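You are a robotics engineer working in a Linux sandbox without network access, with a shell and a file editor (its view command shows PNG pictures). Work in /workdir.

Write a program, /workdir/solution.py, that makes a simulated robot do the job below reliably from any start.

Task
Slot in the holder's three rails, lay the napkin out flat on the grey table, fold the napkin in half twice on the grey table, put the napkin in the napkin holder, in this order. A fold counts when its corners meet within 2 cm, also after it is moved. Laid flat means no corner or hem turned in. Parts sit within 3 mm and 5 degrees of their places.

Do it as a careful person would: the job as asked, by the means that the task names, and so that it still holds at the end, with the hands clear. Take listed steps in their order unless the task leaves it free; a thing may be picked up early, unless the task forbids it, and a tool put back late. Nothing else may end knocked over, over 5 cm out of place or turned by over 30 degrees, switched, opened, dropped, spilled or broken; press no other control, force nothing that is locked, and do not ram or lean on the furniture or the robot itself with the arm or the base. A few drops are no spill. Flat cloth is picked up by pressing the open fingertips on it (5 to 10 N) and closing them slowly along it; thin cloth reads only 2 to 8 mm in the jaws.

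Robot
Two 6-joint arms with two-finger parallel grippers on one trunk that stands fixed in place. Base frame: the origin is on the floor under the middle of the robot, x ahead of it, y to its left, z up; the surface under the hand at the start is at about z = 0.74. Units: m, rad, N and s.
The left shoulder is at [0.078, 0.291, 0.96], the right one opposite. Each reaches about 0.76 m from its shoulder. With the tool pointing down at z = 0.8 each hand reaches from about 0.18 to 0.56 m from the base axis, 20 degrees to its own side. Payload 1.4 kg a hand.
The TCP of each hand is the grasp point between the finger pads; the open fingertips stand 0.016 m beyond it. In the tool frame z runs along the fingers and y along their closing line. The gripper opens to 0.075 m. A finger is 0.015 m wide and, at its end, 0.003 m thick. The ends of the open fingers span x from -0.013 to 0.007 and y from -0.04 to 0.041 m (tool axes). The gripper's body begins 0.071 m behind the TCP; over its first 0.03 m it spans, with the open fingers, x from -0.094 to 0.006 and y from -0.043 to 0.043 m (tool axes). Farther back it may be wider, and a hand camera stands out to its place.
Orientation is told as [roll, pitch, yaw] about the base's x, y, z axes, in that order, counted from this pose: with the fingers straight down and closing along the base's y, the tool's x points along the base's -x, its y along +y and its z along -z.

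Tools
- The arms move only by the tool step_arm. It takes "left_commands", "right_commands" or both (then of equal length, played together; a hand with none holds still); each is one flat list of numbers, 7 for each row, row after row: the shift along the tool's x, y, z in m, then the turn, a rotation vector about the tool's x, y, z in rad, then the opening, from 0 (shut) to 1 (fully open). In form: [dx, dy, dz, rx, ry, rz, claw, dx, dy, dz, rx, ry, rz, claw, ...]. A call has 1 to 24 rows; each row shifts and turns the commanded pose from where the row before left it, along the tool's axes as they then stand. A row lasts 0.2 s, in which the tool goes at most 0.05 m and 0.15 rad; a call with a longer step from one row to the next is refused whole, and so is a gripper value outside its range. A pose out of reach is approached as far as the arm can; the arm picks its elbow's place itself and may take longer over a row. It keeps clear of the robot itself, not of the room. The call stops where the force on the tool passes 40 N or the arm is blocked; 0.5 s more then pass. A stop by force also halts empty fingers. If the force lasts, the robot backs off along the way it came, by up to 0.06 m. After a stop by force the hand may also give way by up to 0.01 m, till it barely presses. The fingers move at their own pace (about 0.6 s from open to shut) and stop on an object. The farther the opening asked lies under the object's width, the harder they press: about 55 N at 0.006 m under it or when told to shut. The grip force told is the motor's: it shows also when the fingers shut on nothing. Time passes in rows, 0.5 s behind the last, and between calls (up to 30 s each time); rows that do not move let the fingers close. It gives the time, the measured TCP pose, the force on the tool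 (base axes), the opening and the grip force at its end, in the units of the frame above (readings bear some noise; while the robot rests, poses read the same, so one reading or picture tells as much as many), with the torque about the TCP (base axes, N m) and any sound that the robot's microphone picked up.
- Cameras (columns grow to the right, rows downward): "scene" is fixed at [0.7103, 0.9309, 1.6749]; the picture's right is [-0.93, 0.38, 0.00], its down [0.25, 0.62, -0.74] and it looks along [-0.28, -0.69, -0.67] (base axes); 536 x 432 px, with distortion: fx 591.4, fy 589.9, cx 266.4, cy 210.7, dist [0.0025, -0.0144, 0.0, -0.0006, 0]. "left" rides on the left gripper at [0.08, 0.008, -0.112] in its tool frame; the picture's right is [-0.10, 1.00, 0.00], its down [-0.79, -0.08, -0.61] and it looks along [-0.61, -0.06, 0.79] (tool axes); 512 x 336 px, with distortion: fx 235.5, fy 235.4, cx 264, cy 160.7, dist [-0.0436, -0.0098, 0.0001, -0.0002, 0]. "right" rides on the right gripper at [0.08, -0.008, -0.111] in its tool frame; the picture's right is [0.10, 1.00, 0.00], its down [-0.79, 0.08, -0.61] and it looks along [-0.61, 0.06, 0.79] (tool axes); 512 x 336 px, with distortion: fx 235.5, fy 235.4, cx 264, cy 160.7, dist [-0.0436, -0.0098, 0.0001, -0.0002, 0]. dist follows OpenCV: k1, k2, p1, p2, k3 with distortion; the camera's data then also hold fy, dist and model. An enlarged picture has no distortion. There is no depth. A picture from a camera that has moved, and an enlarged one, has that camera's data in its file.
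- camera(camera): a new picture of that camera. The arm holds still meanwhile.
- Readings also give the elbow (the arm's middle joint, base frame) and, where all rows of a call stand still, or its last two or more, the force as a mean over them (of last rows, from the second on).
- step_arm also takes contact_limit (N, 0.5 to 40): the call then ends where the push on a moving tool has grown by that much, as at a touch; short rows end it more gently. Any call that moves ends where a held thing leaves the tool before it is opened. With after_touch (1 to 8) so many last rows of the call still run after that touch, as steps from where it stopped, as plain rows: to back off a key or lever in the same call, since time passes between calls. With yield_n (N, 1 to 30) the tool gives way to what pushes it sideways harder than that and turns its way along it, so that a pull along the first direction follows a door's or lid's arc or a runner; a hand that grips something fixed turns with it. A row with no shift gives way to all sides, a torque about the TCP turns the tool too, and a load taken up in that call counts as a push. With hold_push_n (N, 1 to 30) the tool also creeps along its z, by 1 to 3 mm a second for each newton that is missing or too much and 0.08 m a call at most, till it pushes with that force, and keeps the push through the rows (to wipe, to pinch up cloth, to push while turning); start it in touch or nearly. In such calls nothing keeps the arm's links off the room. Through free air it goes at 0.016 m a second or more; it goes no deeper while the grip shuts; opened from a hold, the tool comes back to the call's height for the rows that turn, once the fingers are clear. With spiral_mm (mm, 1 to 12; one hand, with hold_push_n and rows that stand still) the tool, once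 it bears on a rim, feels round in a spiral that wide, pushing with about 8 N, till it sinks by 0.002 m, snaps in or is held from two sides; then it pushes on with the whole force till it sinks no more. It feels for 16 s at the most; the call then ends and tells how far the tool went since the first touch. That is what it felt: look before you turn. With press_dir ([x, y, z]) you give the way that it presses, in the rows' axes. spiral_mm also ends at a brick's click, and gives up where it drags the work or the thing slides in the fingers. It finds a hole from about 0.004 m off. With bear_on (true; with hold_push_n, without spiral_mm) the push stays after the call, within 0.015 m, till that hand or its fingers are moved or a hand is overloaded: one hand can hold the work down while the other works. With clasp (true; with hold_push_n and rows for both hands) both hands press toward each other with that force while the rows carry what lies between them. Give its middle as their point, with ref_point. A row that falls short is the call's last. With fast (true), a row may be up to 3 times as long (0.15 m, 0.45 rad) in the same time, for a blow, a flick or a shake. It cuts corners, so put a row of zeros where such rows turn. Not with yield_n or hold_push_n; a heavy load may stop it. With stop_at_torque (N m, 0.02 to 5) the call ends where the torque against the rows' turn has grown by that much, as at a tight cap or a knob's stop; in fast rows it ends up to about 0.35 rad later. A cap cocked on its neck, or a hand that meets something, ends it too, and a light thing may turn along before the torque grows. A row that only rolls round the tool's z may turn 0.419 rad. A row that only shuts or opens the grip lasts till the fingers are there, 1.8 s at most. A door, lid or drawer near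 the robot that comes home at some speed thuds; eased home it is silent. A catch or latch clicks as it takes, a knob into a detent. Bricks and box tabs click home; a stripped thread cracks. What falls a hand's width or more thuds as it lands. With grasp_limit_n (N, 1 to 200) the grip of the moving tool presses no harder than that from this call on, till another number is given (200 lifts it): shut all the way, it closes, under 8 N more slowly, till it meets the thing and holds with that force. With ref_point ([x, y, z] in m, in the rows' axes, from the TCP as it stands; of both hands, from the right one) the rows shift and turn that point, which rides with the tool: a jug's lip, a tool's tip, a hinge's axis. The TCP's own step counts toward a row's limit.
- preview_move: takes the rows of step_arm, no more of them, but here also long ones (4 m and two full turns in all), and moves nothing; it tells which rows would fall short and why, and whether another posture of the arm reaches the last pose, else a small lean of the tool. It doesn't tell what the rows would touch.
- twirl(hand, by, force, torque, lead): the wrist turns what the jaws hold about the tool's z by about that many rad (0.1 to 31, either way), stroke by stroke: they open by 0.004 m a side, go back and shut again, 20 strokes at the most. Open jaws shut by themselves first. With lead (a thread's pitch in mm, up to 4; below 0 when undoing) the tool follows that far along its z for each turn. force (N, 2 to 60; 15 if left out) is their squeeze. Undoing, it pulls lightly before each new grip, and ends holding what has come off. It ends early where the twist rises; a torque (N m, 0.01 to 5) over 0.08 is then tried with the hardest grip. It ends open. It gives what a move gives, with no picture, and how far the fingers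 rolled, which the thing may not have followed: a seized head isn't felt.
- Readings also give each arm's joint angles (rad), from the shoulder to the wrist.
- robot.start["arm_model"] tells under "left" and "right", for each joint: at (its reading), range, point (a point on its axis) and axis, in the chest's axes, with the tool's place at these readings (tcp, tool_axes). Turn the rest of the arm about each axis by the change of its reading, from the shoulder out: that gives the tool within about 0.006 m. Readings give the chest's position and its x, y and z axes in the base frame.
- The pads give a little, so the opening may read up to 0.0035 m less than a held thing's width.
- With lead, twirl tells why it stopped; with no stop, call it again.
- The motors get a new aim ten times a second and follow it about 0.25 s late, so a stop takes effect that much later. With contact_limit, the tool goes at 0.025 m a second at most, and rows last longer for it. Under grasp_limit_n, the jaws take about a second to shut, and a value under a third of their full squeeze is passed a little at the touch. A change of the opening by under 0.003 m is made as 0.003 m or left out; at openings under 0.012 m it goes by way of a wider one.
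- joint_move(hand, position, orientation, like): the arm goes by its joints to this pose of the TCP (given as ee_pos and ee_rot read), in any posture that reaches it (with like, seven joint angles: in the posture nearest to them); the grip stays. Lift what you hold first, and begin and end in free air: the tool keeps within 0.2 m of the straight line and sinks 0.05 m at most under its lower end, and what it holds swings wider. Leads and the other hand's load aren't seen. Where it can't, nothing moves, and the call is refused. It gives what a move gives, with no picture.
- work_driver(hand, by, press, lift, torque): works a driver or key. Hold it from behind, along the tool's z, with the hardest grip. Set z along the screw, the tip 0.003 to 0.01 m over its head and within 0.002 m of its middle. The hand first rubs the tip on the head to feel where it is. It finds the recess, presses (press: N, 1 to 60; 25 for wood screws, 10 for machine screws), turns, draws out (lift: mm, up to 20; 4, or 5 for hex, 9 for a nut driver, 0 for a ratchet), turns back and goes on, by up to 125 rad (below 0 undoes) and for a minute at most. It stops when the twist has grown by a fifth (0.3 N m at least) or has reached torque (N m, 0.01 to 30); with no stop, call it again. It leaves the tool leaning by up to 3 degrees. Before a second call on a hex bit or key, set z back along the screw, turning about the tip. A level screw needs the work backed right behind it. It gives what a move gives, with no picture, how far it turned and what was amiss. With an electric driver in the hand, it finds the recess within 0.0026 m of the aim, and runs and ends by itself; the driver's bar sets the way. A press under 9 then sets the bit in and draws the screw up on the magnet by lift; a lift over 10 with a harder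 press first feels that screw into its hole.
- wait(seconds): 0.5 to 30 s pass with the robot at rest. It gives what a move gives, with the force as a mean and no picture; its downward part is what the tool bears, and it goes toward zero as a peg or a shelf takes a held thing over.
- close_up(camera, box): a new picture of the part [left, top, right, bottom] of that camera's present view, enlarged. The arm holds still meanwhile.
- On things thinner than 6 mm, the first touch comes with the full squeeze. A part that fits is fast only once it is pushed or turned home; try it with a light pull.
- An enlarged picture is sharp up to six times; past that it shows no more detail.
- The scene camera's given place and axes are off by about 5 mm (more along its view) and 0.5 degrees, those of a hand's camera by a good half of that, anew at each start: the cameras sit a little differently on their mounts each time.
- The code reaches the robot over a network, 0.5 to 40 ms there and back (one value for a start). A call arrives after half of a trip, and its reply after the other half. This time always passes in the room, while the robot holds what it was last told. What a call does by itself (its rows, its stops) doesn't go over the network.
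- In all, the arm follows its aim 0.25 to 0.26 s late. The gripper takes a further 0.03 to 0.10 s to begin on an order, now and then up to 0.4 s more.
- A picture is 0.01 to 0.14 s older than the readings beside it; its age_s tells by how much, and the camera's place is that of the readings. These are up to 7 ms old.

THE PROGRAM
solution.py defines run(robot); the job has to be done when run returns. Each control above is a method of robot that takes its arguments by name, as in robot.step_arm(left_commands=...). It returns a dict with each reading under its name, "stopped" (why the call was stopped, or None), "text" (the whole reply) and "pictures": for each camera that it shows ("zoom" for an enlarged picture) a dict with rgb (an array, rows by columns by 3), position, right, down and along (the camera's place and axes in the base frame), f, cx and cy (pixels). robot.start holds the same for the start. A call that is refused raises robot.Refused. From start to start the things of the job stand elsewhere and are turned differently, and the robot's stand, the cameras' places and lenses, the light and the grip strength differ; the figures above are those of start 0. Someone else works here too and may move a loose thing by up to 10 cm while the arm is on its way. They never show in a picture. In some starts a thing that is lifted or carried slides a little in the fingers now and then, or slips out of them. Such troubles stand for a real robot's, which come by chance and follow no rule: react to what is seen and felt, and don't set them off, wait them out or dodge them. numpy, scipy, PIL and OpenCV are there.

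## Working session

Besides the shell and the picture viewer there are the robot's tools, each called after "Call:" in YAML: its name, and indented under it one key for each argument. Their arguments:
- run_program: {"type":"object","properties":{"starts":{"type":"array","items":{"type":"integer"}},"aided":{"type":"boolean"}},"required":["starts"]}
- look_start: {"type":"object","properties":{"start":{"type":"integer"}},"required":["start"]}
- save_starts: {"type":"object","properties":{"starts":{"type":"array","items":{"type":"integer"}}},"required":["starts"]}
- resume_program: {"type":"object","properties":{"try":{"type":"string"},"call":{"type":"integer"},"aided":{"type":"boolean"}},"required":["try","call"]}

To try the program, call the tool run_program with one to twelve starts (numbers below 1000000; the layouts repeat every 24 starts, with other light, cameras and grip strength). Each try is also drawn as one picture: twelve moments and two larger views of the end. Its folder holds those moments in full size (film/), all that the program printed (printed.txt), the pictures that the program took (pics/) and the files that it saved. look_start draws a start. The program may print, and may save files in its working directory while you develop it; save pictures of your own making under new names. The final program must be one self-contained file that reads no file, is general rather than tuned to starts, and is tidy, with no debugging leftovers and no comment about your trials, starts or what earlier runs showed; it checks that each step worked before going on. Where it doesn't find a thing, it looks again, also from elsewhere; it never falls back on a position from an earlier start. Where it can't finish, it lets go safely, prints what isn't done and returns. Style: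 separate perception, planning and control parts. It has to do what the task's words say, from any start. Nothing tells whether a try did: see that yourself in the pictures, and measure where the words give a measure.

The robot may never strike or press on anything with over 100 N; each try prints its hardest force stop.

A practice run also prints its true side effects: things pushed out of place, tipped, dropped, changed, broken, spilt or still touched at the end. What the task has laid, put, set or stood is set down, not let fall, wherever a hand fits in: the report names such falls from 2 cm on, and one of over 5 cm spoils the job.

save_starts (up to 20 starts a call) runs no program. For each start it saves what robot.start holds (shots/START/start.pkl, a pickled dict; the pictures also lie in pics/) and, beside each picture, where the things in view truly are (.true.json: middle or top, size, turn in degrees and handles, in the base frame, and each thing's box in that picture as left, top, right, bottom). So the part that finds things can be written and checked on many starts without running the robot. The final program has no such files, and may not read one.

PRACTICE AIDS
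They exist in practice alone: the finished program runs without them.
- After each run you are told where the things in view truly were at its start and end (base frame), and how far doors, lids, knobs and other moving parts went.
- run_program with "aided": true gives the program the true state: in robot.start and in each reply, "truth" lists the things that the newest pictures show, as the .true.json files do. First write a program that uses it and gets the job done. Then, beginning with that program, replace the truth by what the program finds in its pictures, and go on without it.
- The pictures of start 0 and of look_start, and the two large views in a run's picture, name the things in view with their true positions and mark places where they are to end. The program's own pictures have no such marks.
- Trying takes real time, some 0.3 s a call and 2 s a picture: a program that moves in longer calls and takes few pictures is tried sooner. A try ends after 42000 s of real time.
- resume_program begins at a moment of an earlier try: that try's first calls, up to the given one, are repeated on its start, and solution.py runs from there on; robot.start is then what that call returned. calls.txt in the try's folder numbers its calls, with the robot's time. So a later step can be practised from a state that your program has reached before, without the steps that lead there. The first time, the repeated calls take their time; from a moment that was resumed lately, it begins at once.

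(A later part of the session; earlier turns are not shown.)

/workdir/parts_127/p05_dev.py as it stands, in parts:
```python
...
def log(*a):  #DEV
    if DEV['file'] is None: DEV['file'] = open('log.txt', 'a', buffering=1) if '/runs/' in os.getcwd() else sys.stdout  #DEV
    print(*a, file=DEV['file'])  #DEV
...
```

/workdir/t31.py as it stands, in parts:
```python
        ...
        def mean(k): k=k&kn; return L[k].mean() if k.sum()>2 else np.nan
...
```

Call:
run_program:
  starts: [360,362,363,366,367,368,370,371,373,375,376,379]
  aided: true

```text
start 360: the program ran to its end; ended at 1028 s after 653 calls; force stops 0; side effects: napkin is still touched; picture: runs/129_start360/film.png
truly, at the start (base frame, m): rhinestone rail middle [0.286, 0.281, 0.752], turned -99.0 degrees; rhinestone rail middle [0.338, 0.252, 0.752], turned 87.0 degrees; rhinestone rail middle [0.372, 0.257, 0.752], turned -89.0 degrees; napkin middle [0.458, -0.136, 0.755], its own corners [[0.472, -0.083, 0.741], [0.554, -0.101, 0.756], [0.523, -0.224, 0.741], [0.333, -0.131, 0.741]], 37% lying open; grey table top [0.595, -0.02, 0.74], turned -90.0 degrees; napkin holder top [0.54, 0.255, 0.748], turned -90.0 degrees; napkin holder middle [0.54, 0.255, 0.766], turned -90.0 degrees; little drawer middle [0.499, 0.465, 0.755], turned -90.0 degrees; little drawer middle [0.344, 0.505, 0.755], turned -90.0 degrees; little drawer middle [0.344, 0.63, 0.755], turned -90.0 degrees
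truly, at the end (base frame, m): rhinestone rail middle [0.539, 0.142, 0.76], turned -179.0 degrees; rhinestone rail middle [0.537, 0.371, 0.76], turned -179.0 degrees; rhinestone rail middle [0.654, 0.258, 0.76], turned -89.0 degrees; napkin middle [0.483, -0.108, 0.783], its own corners [[0.533, -0.028, 0.894], [0.535, -0.029, 0.891], [0.37, -0.012, 0.742], [0.38, -0.006, 0.741]], 31% lying open; grey table top [0.595, -0.02, 0.74], turned -90.0 degrees; napkin holder top [0.539, 0.256, 0.748], turned -89.0 degrees; napkin holder middle [0.539, 0.256, 0.766], turned -89.0 degrees; red tape gun middle [0.449, -0.526, 0.769], turned 10.0 degrees
truly, parts that move: brown carton left wall turns from 90 (shut) to 0 (open) degrees: 2 at the start, 2 to 2 on the way, 2 at the end; brown carton left top flap turns from 90 (shut) to 0 (open) degrees: 0 at the start, 0 to 0 on the way, 0 at the end; brown carton left bottom flap turns from 90 (shut) to 0 (open) degrees: 0 at the start, 0 to 0 on the way, 0 at the end; brown carton front bottom flap turns from 90 (shut) to 0 (open) degrees: 0 at the start, 0 to 0 on the way, 0 at the end

start 362: the program ran to its end; ended at 993 s after 595 calls; force stops 0; side effects: napkin is still touched; picture: runs/129_start362/film.png
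truly, at the start (base frame, m): rhinestone rail middle [0.294, 0.263, 0.752], turned -86.0 degrees; rhinestone rail middle [0.34, 0.225, 0.752], turned -86.0 degrees; rhinestone rail middle [0.379, 0.228, 0.752], turned -91.0 degrees; napkin middle [0.462, -0.142, 0.756], its own corners [[0.494, -0.1, 0.741], [0.538, -0.132, 0.757], [0.489, -0.286, 0.741], [0.357, -0.078, 0.741]], 32% lying open; grey table top [0.595, -0.07, 0.74], turned -90.0 degrees; napkin holder top [0.54, 0.205, 0.748], turned -90.0 degrees; little drawer middle [0.344, 0.58, 0.755], turned -90.0 degrees; little drawer middle [0.344, 0.455, 0.755], turned -90.0 degrees; chest top middle [0.505, 0.558, 0.755], turned -90.0 degrees; little drawer middle [0.499, 0.415, 0.755], turned -90.0 degrees; chest base middle [0.495, 0.73, 0.812], turned -90.0 degrees; pearl cap middle [0.305, 0.83, 0.753], turned -90.0 degrees; pearl cap middle [0.355, 0.83, 0.753], turned -90.0 degrees; grooved post middle [0.425, 0.855, 0.807], turned -90.0 degrees; pearl cap middle [0.305, 0.88, 0.753], turned -90.0 degrees; pearl cap middle [0.355, 0.88, 0.753], turned -90.0 degrees
truly, at the end (base frame, m): rhinestone rail middle [0.539, 0.092, 0.76], turned 0.0 degrees; rhinestone rail middle [0.537, 0.321, 0.76], turned 1.0 degrees; rhinestone rail middle [0.654, 0.208, 0.76], turned -90.0 degrees; napkin middle [0.502, -0.122, 0.781], its own corners [[0.395, -0.063, 0.747], [0.504, -0.015, 0.875], [0.501, -0.011, 0.879], [0.414, -0.059, 0.741]], 28% lying open; grey table top [0.595, -0.07, 0.74], turned -90.0 degrees; napkin holder top [0.539, 0.206, 0.748], turned -89.0 degrees; napkin holder middle [0.539, 0.206, 0.766], turned -89.0 degrees; red tape gun middle [0.449, -0.576, 0.769], turned 10.0 degrees
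truly, parts that move: brown carton left wall turns from 90 (shut) to 0 (open) degrees: 2 at the start, 2 to 2 on the way, 2 at the end; brown carton left bottom flap turns from 90 (shut) to 0 (open) degrees: 0 at the start, 0 to 0 on the way, 0 at the end; brown carton front bottom flap turns from 90 (shut) to 0 (open) degrees: 0 at the start, 0 to 0 on the way, 0 at the end

start 363: the program ran to its end; ended at 1149 s after 751 calls; force stops 0; side effects: napkin is still touched; picture: runs/129_start363/film.png
truly, at the start (base frame, m): rhinestone rail middle [0.255, 0.262, 0.752], turned -94.0 degrees; rhinestone rail middle [0.207, 0.322, 0.752], turned 90.0 degrees; rhinestone rail middle [0.297, 0.345, 0.752], turned 89.0 degrees; napkin middle [0.425, -0.049, 0.754], its own corners [[0.468, -0.017, 0.741], [0.518, -0.084, 0.741], [0.451, -0.183, 0.741], [0.314, 0.034, 0.741]], 36% lying open; grey table top [0.545, 0.03, 0.74], turned -90.0 degrees; napkin holder top [0.49, 0.305, 0.748], turned -90.0 degrees; napkin holder middle [0.49, 0.305, 0.766], turned -90.0 degrees; little drawer middle [0.294, 0.555, 0.755], turned -90.0 degrees; little drawer middle [0.449, 0.515, 0.755], turned -90.0 degrees
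truly, at the end (base frame, m): rhinestone rail middle [0.488, 0.42, 0.76], turned 0.0 degrees; rhinestone rail middle [0.489, 0.191, 0.76], turned 0.0 degrees; rhinestone rail middle [0.604, 0.306, 0.76], turned -90.0 degrees; napkin middle [0.489, -0.104, 0.785], its own corners [[0.542, -0.024, 0.889], [0.388, -0.029, 0.742], [0.394, 0.003, 0.744], [0.542, -0.025, 0.889]], 32% lying open; grey table top [0.545, 0.03, 0.74], turned -90.0 degrees; napkin holder top [0.49, 0.305, 0.748], turned -90.0 degrees; red tape gun middle [0.399, -0.476, 0.769], turned 10.0 degrees; napkin holder middle [0.49, 0.305, 0.766], turned -90.0 degrees
truly, parts that move: brown carton left bottom flap turns from 90 (shut) to 0 (open) degrees: 0 at the start, 0 to 0 on the way, 0 at the end; brown carton left wall turns from 90 (shut) to 0 (open) degrees: 2 at the start, 2 to 2 on the way, 2 at the end; brown carton front bottom flap turns from 90 (shut) to 0 (open) degrees: 0 at the start, 0 to 0 on the way, 0 at the end; brown carton left top flap turns from 90 (shut) to 0 (open) degrees: 0 at the start, 0 to 0 on the way, 0 at the end; brown carton front top flap turns from 90 (shut) to 0 (open) degrees: 0 at the start, 0 to 0 on the way, 0 at the end

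start 366: the program ran to its end; ended at 1110 s after 747 calls; force stops 0; side effects: napkin is still touched; picture: runs/129_start366/film.png
truly, at the start (base frame, m): rhinestone rail middle [0.229, 0.191, 0.752], turned 97.0 degrees; rhinestone rail middle [0.286, 0.133, 0.752], turned -93.0 degrees; rhinestone rail middle [0.339, 0.021, 0.752], turned -90.0 degrees; napkin middle [0.435, -0.24, 0.757], its own corners [[0.47, -0.215, 0.741], [0.519, -0.275, 0.741], [0.443, -0.365, 0.741], [0.34, -0.149, 0.742]], 32% lying open; grey table top [0.545, -0.17, 0.74], turned -90.0 degrees; napkin holder top [0.49, 0.105, 0.748], turned -90.0 degrees; napkin holder middle [0.49, 0.105, 0.766], turned -90.0 degrees; little drawer middle [0.294, 0.355, 0.755], turned -90.0 degrees; little drawer middle [0.449, 0.315, 0.755], turned -90.0 degrees
truly, at the end (base frame, m): rhinestone rail middle [0.491, -0.009, 0.76], turned -180.0 degrees; rhinestone rail middle [0.489, 0.221, 0.76], turned 0.0 degrees; rhinestone rail middle [0.604, 0.106, 0.76], turned -90.0 degrees; napkin middle [0.509, -0.227, 0.777], its own corners [[0.495, -0.117, 0.912], [0.447, -0.148, 0.746], [0.372, -0.237, 0.741], [0.546, -0.222, 0.742]], 25% lying open; grey table top [0.545, -0.17, 0.74], turned -90.0 degrees; napkin holder top [0.49, 0.106, 0.748], turned -90.0 degrees; napkin holder middle [0.49, 0.106, 0.766], turned -90.0 degrees; red tape gun middle [0.399, -0.676, 0.769], turned 10.0 degrees
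truly, parts that move: brown carton left bottom flap turns from 90 (shut) to 0 (open) degrees: 0 at the start, 0 to 0 on the way, 0 at the end

start 367: the program ran to its end; ended at 1052 s after 682 calls; force stops 0; side effects: napkin is still touched; picture: runs/129_start367/film.png
truly, at the start (base frame, m): rhinestone rail middle [0.203, 0.166, 0.752], turned -91.0 degrees; rhinestone rail middle [0.236, 0.188, 0.752], turned -92.0 degrees; rhinestone rail middle [0.274, 0.16, 0.752], turned -93.0 degrees; napkin middle [0.356, -0.144, 0.757], its own corners [[0.411, -0.12, 0.741], [0.461, -0.184, 0.754], [0.333, -0.252, 0.746], [0.279, -0.039, 0.741]], 34% lying open; grey table top [0.495, -0.07, 0.74], turned -90.0 degrees; napkin holder top [0.44, 0.205, 0.748], turned -90.0 degrees; napkin holder middle [0.44, 0.205, 0.766], turned -90.0 degrees; little drawer middle [0.399, 0.415, 0.755], turned -90.0 degrees; little drawer middle [0.244, 0.455, 0.755], turned -90.0 degrees
truly, at the end (base frame, m): rhinestone rail middle [0.439, 0.091, 0.76], turned 0.0 degrees; rhinestone rail middle [0.438, 0.321, 0.76], turned 0.0 degrees; rhinestone rail middle [0.554, 0.206, 0.76], turned -90.0 degrees; napkin middle [0.29, -0.073, 0.93], its own corners [[0.291, -0.064, 0.745], [0.298, -0.047, 0.925], [0.301, 0.023, 1.119], [0.266, 0.019, 0.788]], 9% lying open; grey table top [0.495, -0.07, 0.74], turned -90.0 degrees; napkin holder top [0.44, 0.206, 0.748], turned -90.0 degrees
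truly, parts that move: brown carton left bottom flap turns from 90 (shut) to 0 (open) degrees: 0 at the start, 0 to 0 on the way, 0 at the end; brown carton left wall turns from 90 (shut) to 0 (open) degrees: 2 at the start, 2 to 2 on the way, 2 at the end; brown carton left top flap turns from 90 (shut) to 0 (open) degrees: 0 at the start, 0 to 0 on the way, 0 at the end

start 368: the program ran to its end; ended at 1082 s after 702 calls; force stops 0; side effects: napkin is still touched; picture: runs/129_start368/film.png
truly, at the start (base frame, m): rhinestone rail middle [0.228, 0.154, 0.752], turned -89.0 degrees; rhinestone rail middle [0.267, 0.079, 0.752], turned -87.0 degrees; rhinestone rail middle [0.306, 0.007, 0.752], turned -88.0 degrees; napkin middle [0.447, -0.193, 0.756], its own corners [[0.462, -0.139, 0.741], [0.539, -0.176, 0.741], [0.497, -0.276, 0.741], [0.325, -0.155, 0.741]], 33% lying open; grey table top [0.545, -0.12, 0.74], turned -90.0 degrees; napkin holder top [0.49, 0.155, 0.748], turned -90.0 degrees; napkin holder middle [0.49, 0.155, 0.766], turned -90.0 degrees; little drawer middle [0.449, 0.365, 0.755], turned -90.0 degrees; little drawer middle [0.294, 0.405, 0.755], turned -90.0 degrees; red tape gun middle [0.399, -0.626, 0.769], turned 10.0 degrees
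truly, at the end (base frame, m): rhinestone rail middle [0.488, 0.042, 0.76], turned 0.0 degrees; rhinestone rail middle [0.488, 0.271, 0.76], turned 0.0 degrees; rhinestone rail middle [0.604, 0.156, 0.76], turned -90.0 degrees; napkin middle [0.281, -0.067, 0.944], its own corners [[0.284, 0.01, 1.11], [0.284, 0.01, 1.109], [0.289, -0.001, 0.775], [0.301, 0.004, 0.78]], 9% lying open; grey table top [0.545, -0.12, 0.74], turned -90.0 degrees; napkin holder top [0.489, 0.156, 0.748], turned -90.0 degrees
truly, parts that move: brown carton left bottom flap turns from 90 (shut) to 0 (open) degrees: 0 at the start, 0 to 0 on the way, 0 at the end

start 370: the program ran to its end; ended at 1053 s after 691 calls; force stops 0; side effects: napkin is still touched; picture: runs/129_start370/film.png
truly, at the start (base frame, m): rhinestone rail middle [0.191, 0.121, 0.752], turned -86.0 degrees; rhinestone rail middle [0.231, 0.157, 0.752], turned -89.0 degrees; rhinestone rail middle [0.271, 0.048, 0.752], turned -91.0 degrees; napkin middle [0.432, -0.236, 0.757], its own corners [[0.458, -0.187, 0.741], [0.526, -0.209, 0.751], [0.45, -0.307, 0.751], [0.31, -0.251, 0.741]], 33% lying open; grey table top [0.495, -0.12, 0.74], turned -90.0 degrees; napkin holder top [0.44, 0.155, 0.748], turned -90.0 degrees; napkin holder middle [0.44, 0.155, 0.766], turned -90.0 degrees; little drawer middle [0.399, 0.365, 0.755], turned -90.0 degrees; little drawer middle [0.244, 0.405, 0.755], turned -90.0 degrees
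truly, at the end (base frame, m): rhinestone rail middle [0.439, 0.042, 0.76], turned 0.0 degrees; rhinestone rail middle [0.438, 0.271, 0.76], turned 0.0 degrees; rhinestone rail middle [0.554, 0.156, 0.76], turned -90.0 degrees; napkin middle [0.415, -0.221, 0.755], its own corners [[0.434, -0.016, 0.741], [0.448, -0.295, 0.753], [0.291, -0.314, 0.751], [0.404, -0.226, 0.752]], 25% lying open; grey table top [0.495, -0.12, 0.74], turned -90.0 degrees; little drawer middle [0.244, 0.405, 0.755], turned -90.0 degrees; little drawer middle [0.399, 0.365, 0.755], turned -90.0 degrees; red tape gun middle [0.349, -0.626, 0.769], turned 10.0 degrees; napkin holder middle [0.439, 0.156, 0.766], turned -90.0 degrees; chest leaflet middle [0.643, 0.53, 0.873], turned -90.0 degrees
truly, parts that move: brown carton left bottom flap turns from 90 (shut) to 0 (open) degrees: 0 at the start, 0 to 0 on the way, 0 at the end; brown carton left wall turns from 90 (shut) to 0 (open) degrees: 2 at the start, 2 to 2 on the way, 2 at the end; brown carton left top flap turns from 90 (shut) to 0 (open) degrees: 0 at the start, 0 to 0 on the way, 0 at the end

start 371: the program ran to its end; ended at 978 s after 595 calls; force stops 0; side effects: napkin is still touched; picture: runs/129_start371/film.png
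truly, at the start (base frame, m): rhinestone rail middle [0.286, 0.272, 0.752], turned -87.0 degrees; rhinestone rail middle [0.337, 0.311, 0.752], turned -88.0 degrees; rhinestone rail middle [0.38, 0.295, 0.752], turned -88.0 degrees; napkin middle [0.44, -0.113, 0.756], its own corners [[0.479, -0.082, 0.741], [0.528, -0.141, 0.742], [0.477, -0.198, 0.742], [0.338, -0.049, 0.741]], 27% lying open; grey table top [0.595, -0.02, 0.74], turned -90.0 degrees; napkin holder top [0.54, 0.255, 0.748], turned -90.0 degrees; napkin holder middle [0.54, 0.255, 0.766], turned -90.0 degrees; little drawer middle [0.344, 0.505, 0.755], turned -90.0 degrees; little drawer middle [0.499, 0.465, 0.755], turned -90.0 degrees
truly, at the end (base frame, m): rhinestone rail middle [0.54, 0.142, 0.76], turned 0.0 degrees; rhinestone rail middle [0.536, 0.372, 0.76], turned -179.0 degrees; rhinestone rail middle [0.653, 0.259, 0.76], turned -89.0 degrees; napkin middle [0.273, -0.051, 0.944], its own corners [[0.28, 0.042, 1.105], [0.267, -0.005, 0.772], [0.265, 0.007, 0.771], [0.281, 0.043, 1.104]], 9% lying open; grey table top [0.595, -0.02, 0.74], turned -90.0 degrees; napkin holder top [0.538, 0.257, 0.748], turned -89.0 degrees
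truly, parts that move: brown carton left wall turns from 90 (shut) to 0 (open) degrees: 2 at the start, 2 to 2 on the way, 2 at the end; brown carton left top flap turns from 90 (shut) to 0 (open) degrees: 0 at the start, 0 to 0 on the way, 0 at the end; brown carton left bottom flap turns from 90 (shut) to 0 (open) degrees: 0 at the start, 0 to 0 on the way, 0 at the end; brown carton front bottom flap turns from 90 (shut) to 0 (open) degrees: 0 at the start, 0 to 0 on the way, 0 at the end

start 373: the program ran to its end; ended at 941 s after 595 calls; force stops 0; side effects: napkin is still touched; picture: runs/129_start373/film.png
truly, at the start (base frame, m): rhinestone rail middle [0.24, 0.177, 0.752], turned -90.0 degrees; rhinestone rail middle [0.28, 0.152, 0.752], turned -97.0 degrees; rhinestone rail middle [0.328, 0.134, 0.752], turned -90.0 degrees; napkin middle [0.487, -0.246, 0.756], its own corners [[0.535, -0.216, 0.741], [0.566, -0.258, 0.759], [0.491, -0.382, 0.741], [0.373, -0.174, 0.741]], 33% lying open; grey table top [0.545, -0.12, 0.74], turned -90.0 degrees; napkin holder top [0.49, 0.155, 0.748], turned -90.0 degrees; little drawer middle [0.294, 0.405, 0.755], turned -90.0 degrees; little drawer middle [0.294, 0.53, 0.755], turned -90.0 degrees; chest top middle [0.455, 0.508, 0.755], turned -90.0 degrees; little drawer middle [0.449, 0.365, 0.755], turned -90.0 degrees; chest base middle [0.445, 0.68, 0.812], turned -90.0 degrees; pearl cap middle [0.255, 0.78, 0.753], turned -90.0 degrees; pearl cap middle [0.305, 0.78, 0.753], turned -90.0 degrees; grooved post middle [0.375, 0.805, 0.807], turned -90.0 degrees; napkin holder middle [0.49, 0.155, 0.766], turned -90.0 degrees
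truly, at the end (base frame, m): rhinestone rail middle [0.49, 0.043, 0.76], turned 1.0 degrees; rhinestone rail middle [0.485, 0.273, 0.76], turned 1.0 degrees; rhinestone rail middle [0.603, 0.16, 0.76], turned -89.0 degrees; napkin middle [0.511, -0.154, 0.782], its own corners [[0.502, -0.051, 0.855], [0.442, -0.088, 0.762], [0.441, -0.076, 0.741], [0.51, -0.047, 0.875]], 26% lying open; grey table top [0.545, -0.12, 0.74], turned -90.0 degrees; napkin holder top [0.487, 0.157, 0.748], turned -89.0 degrees; napkin holder middle [0.487, 0.157, 0.766], turned -89.0 degrees; red tape gun middle [0.399, -0.626, 0.769], turned 10.0 degrees
truly, parts that move: brown carton left bottom flap turns from 90 (shut) to 0 (open) degrees: 0 at the start, 0 to 0 on the way, 0 at the end

start 375: the program ran to its end; ended at 1090 s after 680 calls; force stops 0; side effects: napkin is still touched; picture: runs/129_start375/film.png
truly, at the start (base frame, m): rhinestone rail middle [0.294, 0.213, 0.752], turned 87.0 degrees; rhinestone rail middle [0.337, 0.145, 0.752], turned -87.0 degrees; rhinestone rail middle [0.392, 0.244, 0.752], turned -90.0 degrees; napkin middle [0.465, -0.202, 0.759], its own corners [[0.488, -0.16, 0.741], [0.555, -0.208, 0.741], [0.456, -0.321, 0.741], [0.35, -0.16, 0.741]], 30% lying open; grey table top [0.595, -0.12, 0.74], turned -90.0 degrees; napkin holder top [0.54, 0.155, 0.748], turned -90.0 degrees; little drawer middle [0.344, 0.405, 0.755], turned -90.0 degrees; little drawer middle [0.344, 0.53, 0.755], turned -90.0 degrees; chest top middle [0.505, 0.508, 0.755], turned -90.0 degrees; little drawer middle [0.499, 0.365, 0.755], turned -90.0 degrees; chest base middle [0.495, 0.68, 0.812], turned -90.0 degrees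; pearl cap middle [0.305, 0.78, 0.753], turned -90.0 degrees; pearl cap middle [0.355, 0.78, 0.753], turned -90.0 degrees; grooved post middle [0.425, 0.805, 0.807], turned -90.0 degrees; napkin holder middle [0.54, 0.155, 0.766], turned -90.0 degrees
truly, at the end (base frame, m): rhinestone rail middle [0.537, 0.042, 0.76], turned -180.0 degrees; rhinestone rail middle [0.537, 0.272, 0.76], turned 0.0 degrees; rhinestone rail middle [0.652, 0.157, 0.76], turned -90.0 degrees; napkin middle [0.29, -0.078, 0.936], its own corners [[0.312, -0.023, 0.765], [0.31, -0.018, 0.77], [0.304, 0.01, 1.103], [0.3, 0.009, 1.096]], 9% lying open; grey table top [0.595, -0.12, 0.74], turned -90.0 degrees; napkin holder top [0.538, 0.156, 0.748], turned -90.0 degrees
truly, parts that move: brown carton left bottom flap turns from 90 (shut) to 0 (open) degrees: 0 at the start, 0 to 0 on the way, 0 at the end

start 376: the program ran to its end; ended at 982 s after 653 calls; force stops 0; side effects: napkin is still touched; picture: runs/129_start376/film.png
truly, at the start (base frame, m): rhinestone rail middle [0.233, 0.21, 0.752], turned -84.0 degrees; rhinestone rail middle [0.288, 0.223, 0.752], turned -90.0 degrees; rhinestone rail middle [0.325, 0.177, 0.752], turned -93.0 degrees; napkin middle [0.432, -0.159, 0.753], its own corners [[0.449, -0.101, 0.741], [0.521, -0.107, 0.751], [0.525, -0.273, 0.741], [0.31, -0.131, 0.741]], 36% lying open; grey table top [0.545, -0.07, 0.74], turned -90.0 degrees; napkin holder top [0.49, 0.205, 0.748], turned -90.0 degrees; napkin holder middle [0.49, 0.205, 0.766], turned -90.0 degrees; little drawer middle [0.294, 0.455, 0.755], turned -90.0 degrees; little drawer middle [0.449, 0.415, 0.755], turned -90.0 degrees
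truly, at the end (base frame, m): rhinestone rail middle [0.489, 0.092, 0.76], turned 0.0 degrees; rhinestone rail middle [0.487, 0.321, 0.76], turned 1.0 degrees; rhinestone rail middle [0.604, 0.208, 0.76], turned -89.0 degrees; napkin middle [0.28, -0.039, 0.931], its own corners [[0.274, 0.009, 0.76], [0.266, 0.048, 1.084], [0.27, 0.052, 1.089], [0.298, 0.017, 0.762]], 10% lying open; grey table top [0.545, -0.07, 0.74], turned -90.0 degrees; napkin holder top [0.489, 0.206, 0.748], turned -89.0 degrees
truly, parts that move: brown carton left bottom flap turns from 90 (shut) to 0 (open) degrees: 0 at the start, 0 to 0 on the way, 0 at the end; brown carton left wall turns from 90 (shut) to 0 (open) degrees: 2 at the start, 2 to 2 on the way, 2 at the end; brown carton front bottom flap turns from 90 (shut) to 0 (open) degrees: 0 at the start, 0 to 0 on the way, 0 at the end; brown carton left top flap turns from 90 (shut) to 0 (open) degrees: 0 at the start, 0 to 0 on the way, 0 at the end

start 379: the program ran to its end; ended at 1013 s after 648 calls; force stops 0; side effects: napkin is still touched; picture: runs/129_start379/film.png
truly, at the start (base frame, m): rhinestone rail middle [0.218, 0.221, 0.752], turned -90.0 degrees; rhinestone rail middle [0.263, 0.183, 0.752], turned -82.0 degrees; rhinestone rail middle [0.334, 0.199, 0.752], turned -92.0 degrees; napkin middle [0.451, -0.138, 0.757], its own corners [[0.485, -0.12, 0.741], [0.543, -0.17, 0.75], [0.474, -0.262, 0.741], [0.365, -0.045, 0.741]], 33% lying open; grey table top [0.545, -0.07, 0.74], turned -90.0 degrees; napkin holder top [0.49, 0.205, 0.748], turned -90.0 degrees; napkin holder middle [0.49, 0.205, 0.766], turned -90.0 degrees; little drawer middle [0.294, 0.455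, 0.755], turned -90.0 degrees
truly, at the end (base frame, m): rhinestone rail middle [0.489, 0.091, 0.76], turned 0.0 degrees; rhinestone rail middle [0.488, 0.32, 0.76], turned 0.0 degrees; rhinestone rail middle [0.605, 0.207, 0.76], turned -90.0 degrees; napkin middle [0.28, -0.031, 0.94], its own corners [[0.305, 0.032, 0.771], [0.312, 0.037, 0.774], [0.3, 0.045, 1.107], [0.302, 0.042, 1.098]], 7% lying open; grey table top [0.545, -0.07, 0.74], turned -90.0 degrees; napkin holder top [0.489, 0.206, 0.748], turned -90.0 degrees
truly, parts that move: brown carton left bottom flap turns from 90 (shut) to 0 (open) degrees: 0 at the start, 0 to 0 on the way, 0 at the end; brown carton left wall turns from 90 (shut) to 0 (open) degrees: 2 at the start, 2 to 2 on the way, 2 at the end; brown carton front bottom flap turns from 90 (shut) to 0 (open) degrees: 0 at the start, 0 to 0 on the way, 0 at the end; brown carton left top flap turns from 90 (shut) to 0 (open) degrees: 0 at the start, 0 to 0 on the way, 0 at the end
```

```bash
cd /workdir && cat > t102.py <<'EOF'
import glob,re,ast,numpy as np,collections
S=collections.defaultdict(list)
for run in sorted(glob.glob('runs/129_*')):
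    out=[]
    for l in open(run+'/log.txt'):
        m=re.match(r'X (\S+) (\S+) (\S+) (\d+) (\[\[.*\]\])',l)
        if m:
            tag=m[1]; c=np.array(ast.literal_eval(m[5])); k=c[:4]
            if tag.startswith('laid'):
                o=np.argsort(k[:,1]); p=[sorted(o[:2]),sorted(o[2:])]
                # orient pairs consistently: adjacent ids
                a,b=p[0]; a2=[i for i in p[1] if (i-a)%2][0]; b2=[i for i in p[1] if i!=a2][0]
                d1,d2=k[a]-k[b],k[a2]-k[b2]
                out.append(f"{'S' if tag!='laid0.0' else 'n'}({d1[0]},{d1[1]}|{d2[0]},{d2[1]})"); S[tag].append(np.r_[d1[:2],d2[:2]])
            if tag.startswith('low') or tag=='taken':
                o=sorted(np.argsort(k[:,2])[:2]); d=k[o[0]]-k[o[1]]
                out.append(('\n   T' if tag=='taken' else tag[3:])+f"({d[0]},{d[1]},{d[2]})"); S[tag].append(d)
        elif l.startswith('XGAP'): out[-1]+='g'+l.split()[2]
        elif l.startswith('FLAT'): out.append('\n  FLAT')
        elif l.startswith('SHAKEN'): out.append('sh'+'>'.join(l.split()[1:3]))
        elif l.startswith('ERROR'): out.append('ERROR')
    print(run[-3:],*out)
for k,v in sorted(S.items()): v=np.array(v); print(k,len(v),np.sqrt((v.clip(-40,40)**2).mean(0)).round(1),np.median(np.abs(v),0))
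EOF
python t102.py
```

```text
360 sh0.258>0.259 sh0.213>0.207 sh0.246>0.247 
  FLAT n(-5,-6|-3,2) S(-6,-6|-1,2) n(-3,-7|-1,2) S(-6,-7|-1,0) n(-4,-7|-3,0) S(-6,-7|-3,1) 
   T(7,-5,-12) A(-12,-9,0)g15 B(-5,-8,2)g11 C(0,-7,3)g8 D(-3,-10,2)g12 E(-4,-8,2)g9 A(-4,-5,2)g8 B(-3,-9,2)g11 C(-2,-8,3)g7 D(-1,-8,3)g7 E(-2,-7,3)g9 A(-3,-5,2)g8 B(-4,-8,1)g10 C(-5,-11,2)g13
362 
  FLAT n(-2,-1|2,-5) S(-2,-1|0,-5) n(-1,-1|0,-5) S(0,-1|0,-5) 
   T(0,0,-1) C(-15,-11,7)g24 D(-8,-8,5)g15 E(-8,-5,4)g12 A(-10,-7,5)g16 B(-11,-13,5)g23 C(-12,-13,6)g22 D(-9,-11,6)g19 E(-10,-6,6)g16 A(-11,-8,5)g18 B(-10,-14,5)g22 C(-8,-9,5)g17 D(-9,-13,5)g20 E(-12,-8,5)g19 A(-12,-9,5)g18 B(-15,-13,7) C(-12,-12,6)g21 D(-9,-11,6)g20 E(-10,-6,6)g17 A(-10,-7,1)g13 B(-13,-13,6) C(-11,-12,7)g21 D(-7,-9,5)g17 E(-16,-7,7)g24 A(-12,-7,4)g18 B(-11,-11,6)g22 C(-12,-13,7)g23 D(-8,-9,1)
363 sh0.234>0.228 
  FLAT S(-2,-9|16,-16) n(-1,-12|21,-19) S(-2,-14|22,-20) n(-3,-14|25,-20) S(-3,-15|22,-21) n(-1,-15|26,-21) S(-1,-15|24,-20) n(-2,-16|26,-22) S(-1,-15|23,-20) 
  FLAT S(-20,14|-1,0) n(-18,15|-2,0) S(-20,14|-2,-1) n(-19,14|-1,0) S(-19,15|-1,-1) n(-18,14|-2,1) S(-20,15|-2,-1) n(-17,15|-2,1) S(-18,14|-2,1) 
   T(-16,-17,2) D(11,-50,-4)g36 E(1,-31,-5)g34 A(0,-33,-5)g35
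366 sh0.288>0.301 sh0.287>0.289 
  FLAT n(-3,2|9,-1) S(1,3|7,2) n(-1,4|7,1) S(0,3|5,3) n(-2,4|3,2) S(-1,3|5,3) n(-1,4|2,2) 
   T(-4,-1,15) B(49,215,0)g41 C(60,141,0)g6 D(57,163,0)g30 E(91,168,0)g42 A(77,158,0)g5
367 sh0.220>0.219 
  FLAT S(-42,-28|15,-27) n(-42,-27|17,-29) S(-42,-27|15,-29) n(-42,-26|16,-28) S(-43,-27|16,-28) n(-41,-27|17,-29) S(-43,-28|17,-29) n(-42,-28|17,-29) S(-43,-28|15,-28) 
   T(317,-36,0) C(4,-5,-1)g6 D(27,-21,3)g6 E(27,4,8)g6 A(139,-45,10)g5 B(129,-13,7)g57 C(4,-46,12)g55 D(128,-13,10)g59 E(-7,-50,10)g59 A(-10,-50,10)g60 B(-3,-56,10)g63 C(3,-47,11)g56 D(132,-16,8)g54 E(-11,-50,10)g59 A(-10,-49,10)g59 B(-2,-57,10)g61 C(0,-48,11)g58 D(134,-18,9)g62 E(-11,-52,10)g62 A(-10,-52,10)g61 B(-3,-56,10)g61
368 sh0.255>0.256 sh0.284>0.286 
  FLAT n(-3,1|-5,-1) S(-5,-1|-2,-2) n(-3,-1|-4,-1) S(-1,0|-2,-3) 
   T(0,-2,-1) D(-10,-12,1)g17 E(-15,-7,1)g17 A(-16,-11,0)g19 B(-10,-13,0)g18 C(-7,-10,0)g13 D(-8,-11,1)g14 E(-9,-7,0)g11 A(-8,-7,0)g12 B(-6,-11,0)g12 C(-13,-19,1)g24 D(-6,-11,1)g12 E(-9,-8,1)g13 A(-7,-7,0)g11 B(-5,-7,1)g10 C(-8,-9,2)g12 D(-5,-8,1)g11 E(-6,-5,1)g8 A(-8,-7,1)g11 B(-3,-7,2)g10
370 sh0.252>0.252 sh0.291>0.296
371 
  FLAT S(2,7|-2,7) n(2,6|1,4) S(2,7|0,6) n(2,6|-1,5) 
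   T(-7,2,-1) B(-1,-7,0)g6 C(-4,-12,0)g13 D(-2,-11,0)g11 E(-3,-6,0)g8 A(-6,-9,0)g11 B(-1,-11,0)g11 C(-1,-10,0)g11 D(-1,-11,0)g12 E(-4,-8,0)g9 A(-14,-23,0)g28 B(2,-8,0)g7 C(-1,-14,0)g14 D(0,-12,0)g13 E(-8,-13,0)g16 A(-8,-15,0)g18 B(0,-12,0)g14 C(-1,-15,0)g16 D(1,-9,0)g8 E(-4,-11,0)g12 A(-8,-14,0)g16 B(0,-10,0)g8 C(0,-15,0)g16 D(2,-9,0)g8 E(-2,-11,0)g11 A(-6,-14,0)g15 B(1,-11,0)g12 C(0,-14,0)g15 D(0,-14,0)
373 
  FLAT S(-37,33|-3,5) n(-33,34|-3,6) S(-33,34|-2,5) n(-32,34|-2,6) S(-36,32|-3,5) n(-33,34|-3,6) S(-34,34|-3,6) n(-33,34|-3,6) S(-36,32|-3,4) 
   T(-35,-34,0) D(19,-19,24)g24 E(-7,-18,22)g36 A(-7,-16,21)g34 B(6,-12,22)g25 C(6,-10,21)g25 D(2,-16,21)g21 E(2,-10,21)g18 A(4,-21,24)g19 B(2,-17,21)g20 C(4,-13,20)g20 D(5,-14,20)g24 E(1,-11,20)g16 A(1,-17,23)g17 B(4,-16,21)g21 C(7,-12,21)g19 D(6,-14,21)g22 E(3,-12,21)g18 A(9,-16,24)g38 B(11,-12,23)g24 C(11,-17,22)g25 D(7,-16,22)g35
375 
  FLAT S(-2,-8|-6,-2) n(-2,-10|-2,-4) S(-2,-9|-3,-3) n(-1,-12|-3,-5) 
   T(12,-1,1) A(-34,-2,-6)g39 B(-16,-9,-8)g20 C(-12,-5,-9)g18 D(-13,-8,-9)g15 E(-15,-3,-8)g6 A(-18,-3,-7)g15 B(-15,-8,-8)g20 C(-12,-5,-8)g10 D(-14,-6,-9)g19 E(-15,-2,-8)g6 A(-14,0,-9)g6 B(-16,-9,-9)g22 C(-12,-6,-9)g16 D(-17,-11,-8)g24 E(-13,-2,-7)g6 A(-14,0,-9)g6 B(-15,-9,-9)g22 C(-12,-6,-9)g17 D(-14,-9,-9)g20 E(-14,-2,-7)g6 A(-14,-1,-8)g6 B(-15,-8,-9)g23 C(-13,-8,-9)g17 D(-14,-8,-9)g23
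376 sh0.263>0.265 
  FLAT n(-6,4|-4,-3) S(-5,6|-4,-3) n(-3,3|-3,-3) S(-6,4|-3,-5) 
   T(-3,-6,-6) B(-7,-10,0)g14 C(-14,-16,0)g22 D(-9,-12,0)g16 E(-6,-8,1)g10 A(-14,-11,0)g17 B(-8,-12,0)g14 C(-15,-14,0)g21 D(-14,-14,0)g21 E(-11,-11,0)g16 A(-6,-8,1)g11 B(-16,-15,0)g22 C(-7,-10,4)g15 D(-14,-16,0)g22 E(-15,-10,0)g18 A(-6,-7,1)g11 B(-15,-12,1)g21 C(-4,-6,4)g10 D(-12,-13,1)g19 E(-12,-9,0)g16 A(-7,-7,1)g10 B(-10,-11,0)g16 C(-16,-13,1)g20 D(-12,-13,1)g18 E(-14,-9,1)g17 A(-6,-6,1)g10
379 sh0.239>0.239 
  FLAT S(-2,1|-1,-3) n(1,1|0,-2) S(1,2|0,-3) n(2,1|2,-3) 
   T(-1,2,0) E(-11,-2,0)g6 A(-9,-3,0)g10 B(-12,-10,-1)g16 C(-8,-7,0)g11 D(-10,-8,-1)g13 E(-10,-5,0)g11 A(-7,-4,0)g9 B(-7,-7,0)g10 C(-14,-12,-1)g17 D(-8,-7,0)g11 E(-5,-2,0)g6 A(-7,-3,0)g8 B(-9,-6,0)g11 C(-8,-7,0)g12 D(-9,-9,-1)g12 E(-8,-4,0)g8 A(-6,-3,0)g7 B(-8,-6,0)g11 C(-9,-9,0)g13 D(-7,-7,0)g11 E(-6,-3,0)g8 A(-6,-3,0)g6 B(-8,-6,0)g11
laid0.0 35 [18.6 16.7 10.5 12.3] [ 3. 10.  3.  4.]
laid0.012 38 [20.7 17.6 10.  12.8] [ 5.5 11.5  3.   4.5]
lowA 42 [13.7 17.3  8.4] [8.5 7.5 1. ]
lowB 42 [12.6 16.   8.2] [ 8.  11.   1.5]
lowC 41 [11.  16.4  8.3] [ 8. 12.  3.]
lowD 43 [15.6 14.6  8.6] [ 9. 11.  2.]
lowE 40 [12.  15.5  8. ] [9.  8.  1.5]
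taken 11 [17.4 16.   6.1] [7. 2. 1.]
```

```bash
cd /workdir && cat pv.py && for s in 363 367 373; do grep -n "NAPKIN check1\|NAPKIN z-pinched\|x-top\|z-pinched\|^FLAT\|X top\|X laid0.012\|SHEET\|GAP f" runs/129_start$s/log.txt | grep -B2 -A9 "FLAT" | cut -c1-260; done
```

```text
from lib import *
ims=[]
for a in sys.argv[2:]:
    run,ns=a.split(':')
    for n in ns.split(','):
        d=pickle.load(open(glob.glob(f'runs/{run}*/rec/{int(n):03d}.pkl')[0],'rb')); im=cv2.imdecode(d['pic']['rgb'],1)
        im=cv2.resize(im,(512,336),interpolation=cv2.INTER_CUBIC); text(im,f'{run} {n} {d["cam"]} {d["tag"]}'); ims.append(im)
grid(ims,'view/a.png',int(sys.argv[1]))
482:NAPKIN check1 open 0.99 top 0.75 [[239, -276, 741], [561, -335, 741], [625, -7, 741], [297, 52, 741]] sides [333. 327. 334. 333.]
484:SHEET [ 427. -135.] -0.18 [332. 329.] rim [5. 4. 4. 4. 3.] unseen 0 place [ 410. -125.] 0.0
486:FLAT
533:  pic 76 scene z-pinched
534:NAPKIN z-pinched open 0.86 top 0.77 [[259, -279, 741], [550, -316, 741], [580, 20, 741], [317, 51, 741]] sides [335. 293. 337. 265.]
539:  pic 77 scene x-top
540:X top0.012 0.0021 0.0019 77 [[293, -162, 34], [286, -159, 40], [275, 175, 42], [273, 161, 27], [274, 155, 178], [282, -150, 180]]
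550:X laid0.012 0.0021 0.0019 78 [[174, -167, 6], [176, -158, 4], [147, 180, 1], [163, 164, 1], [13, 151, 14], [17, -151, 8]]
557:  pic 83 scene x-top
558:X top0.0 0.0021 0.0019 83 [[291, -169, 34], [285, -164, 40], [287, 172, 42], [293, 159, 28], [277, 151, 178], [277, -149, 178]]
581:X laid0.012 0.0021 0.0019 89 [[171, -170, 7], [173, -156, 3], [145, 179, 1], [167, 159, 1], [14, 152, 13], [16, -150, 7]]
610:X laid0.012 0.0021 0.0019 99 [[171, -172, 6], [174, -157, 2], [147, 180, 1], [169, 159, 1], [16, 151, 11], [16, -150, 7]]
--
1011:NAPKIN check1 open 0.99 top 0.749 [[256, 28, 741], [276, -297, 741], [609, -278, 741], [588, 54, 741]] sides [333. 326. 334. 333.]
1013:SHEET [ 430. -119.] 0.07 [332. 328.] rim [8. 7. 5. 4. 3.] unseen 0 place [ 410. -125.] 0.0
1015:FLAT
1061:  pic 149 scene z-pinched
1062:NAPKIN z-pinched open 0.9 top 0.767 [[271, 33, 741], [297, -299, 741], [591, -279, 741], [568, 54, 741]] sides [298. 333. 295. 334.]
1067:  pic 150 scene x-top
1068:X top0.012 0.0019 0.0019 150 [[293, 158, 28], [287, -160, 27], [279, -170, 36], [290, 162, 33], [274, 152, 180], [278, -149, 178]]
1078:X laid0.012 0.0019 0.0019 151 [[167, 162, 1], [158, -157, 3], [178, -171, 1], [168, 162, 2], [12, 147, 23], [16, -152, 8]]
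1085:  pic 156 scene x-top
1086:X top0.0 0.0019 0.0019 156 [[295, 154, 25], [293, -157, 35], [285, -174, 37], [292, 159, 30], [277, 150, 177], [278, -146, 178]]
1105:X laid0.012 0.0019 0.0019 162 [[173, 163, 1], [159, -155, 3], [179, -169, 1], [175, 164, 2], [16, 154, 11], [19, -148, 7]]
1133:X laid0.012 0.0019 0.0019 172 [[168, 161, 1], [159, -156, 2], [178, -171, 1], [169, 162, 2], [12, 149, 20], [18, -152, 10]]
522:NAPKIN check1 open 0.98 top 0.747 [[598, -253, 741], [582, 72, 741], [251, 58, 741], [266, -270, 741]] sides [332. 325. 331. 328.]
524:SHEET [416. -97.] 0.01 [330. 330.] rim [6. 4. 3. 3. 2.] unseen 10 place [ 410. -125.] 0.0
526:FLAT
587:  pic 82 scene z-pinched
588:NAPKIN z-pinched open 0.85 top 0.77 [[567, -268, 741], [569, 63, 741], [295, 78, 741], [275, -252, 741]] sides [292. 331. 274. 331.]
591:  pic 83 scene x-top
592:X top0.012 0.0019 0.0019 83 [[269, -175, 58], [270, 157, 33], [266, 184, 40], [264, -148, 13], [273, 150, 183], [273, -153, 178]]
602:X laid0.012 0.0019 0.0023 84 [[149, -171, 1], [154, 162, 1], [139, 189, 1], [191, -143, 1], [12, 146, 16], [17, -143, 8]]
609:  pic 89 scene x-top
610:X top0.0 0.0019 0.0019 89 [[262, -172, 63], [269, 157, 32], [261, 185, 38], [258, -149, 14], [277, 146, 181], [277, -143, 177]]
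636:X laid0.012 0.0019 0.0019 95 [[148, -173, 1], [155, 158, 1], [140, 187, 1], [190, -146, 1], [13, 143, 21], [18, -145, 9]]
668:X laid0.012 0.0019 0.0023 105 [[147, -172, 1], [156, 160, 1], [140, 188, 1], [190, -145, 1], [13, 146, 12], [16, -143, 8]]
416:NAPKIN check1 open 0.98 top 0.763 [[279, 22, 744], [232, -294, 763], [550, -360, 741], [605, -44, 741]] sides [333. 320. 326. 321.]
418:SHEET [ 404. -167.] -0.21 [329. 329.] rim [6. 6. 5. 5. 3.] unseen 2 place [ 387. -177.] 0.0
420:FLAT
477:  pic 70 scene z-pinched
478:NAPKIN z-pinched open 0.88 top 0.768 [[295, 19, 744], [253, -300, 762], [534, -359, 741], [584, -34, 741]] sides [294. 322. 288. 329.]
483:  pic 71 scene x-top
484:X top0.012 0.0018 0.0018 71 [[242, 170, 32], [276, -151, 33], [305, -161, 39], [267, 163, 38], [270, 150, 188], [280, -146, 177]]
494:X laid0.012 0.0018 0.0018 72 [[161, 178, 1], [144, -123, 1], [181, -156, 1], [164, 173, 1], [15, 146, 22], [17, -144, 6]]
501:  pic 77 scene x-top
502:X top0.0 0.0018 0.0018 77 [[228, 161, 31], [275, -148, 38], [304, -164, 40], [272, 166, 32], [270, 148, 185], [277, -143, 176]]
528:X laid0.012 0.0018 0.0018 83 [[162, 178, 1], [145, -124, 1], [178, -158, 1], [164, 173, 1], [14, 146, 21], [16, -144, 5]]
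560:X laid0.012 0.0018 0.0018 93 [[162, 178, 1], [145, -124, 1], [181, -156, 1], [165, 173, 1], [16, 146, 20], [17, -144, 5]]
```

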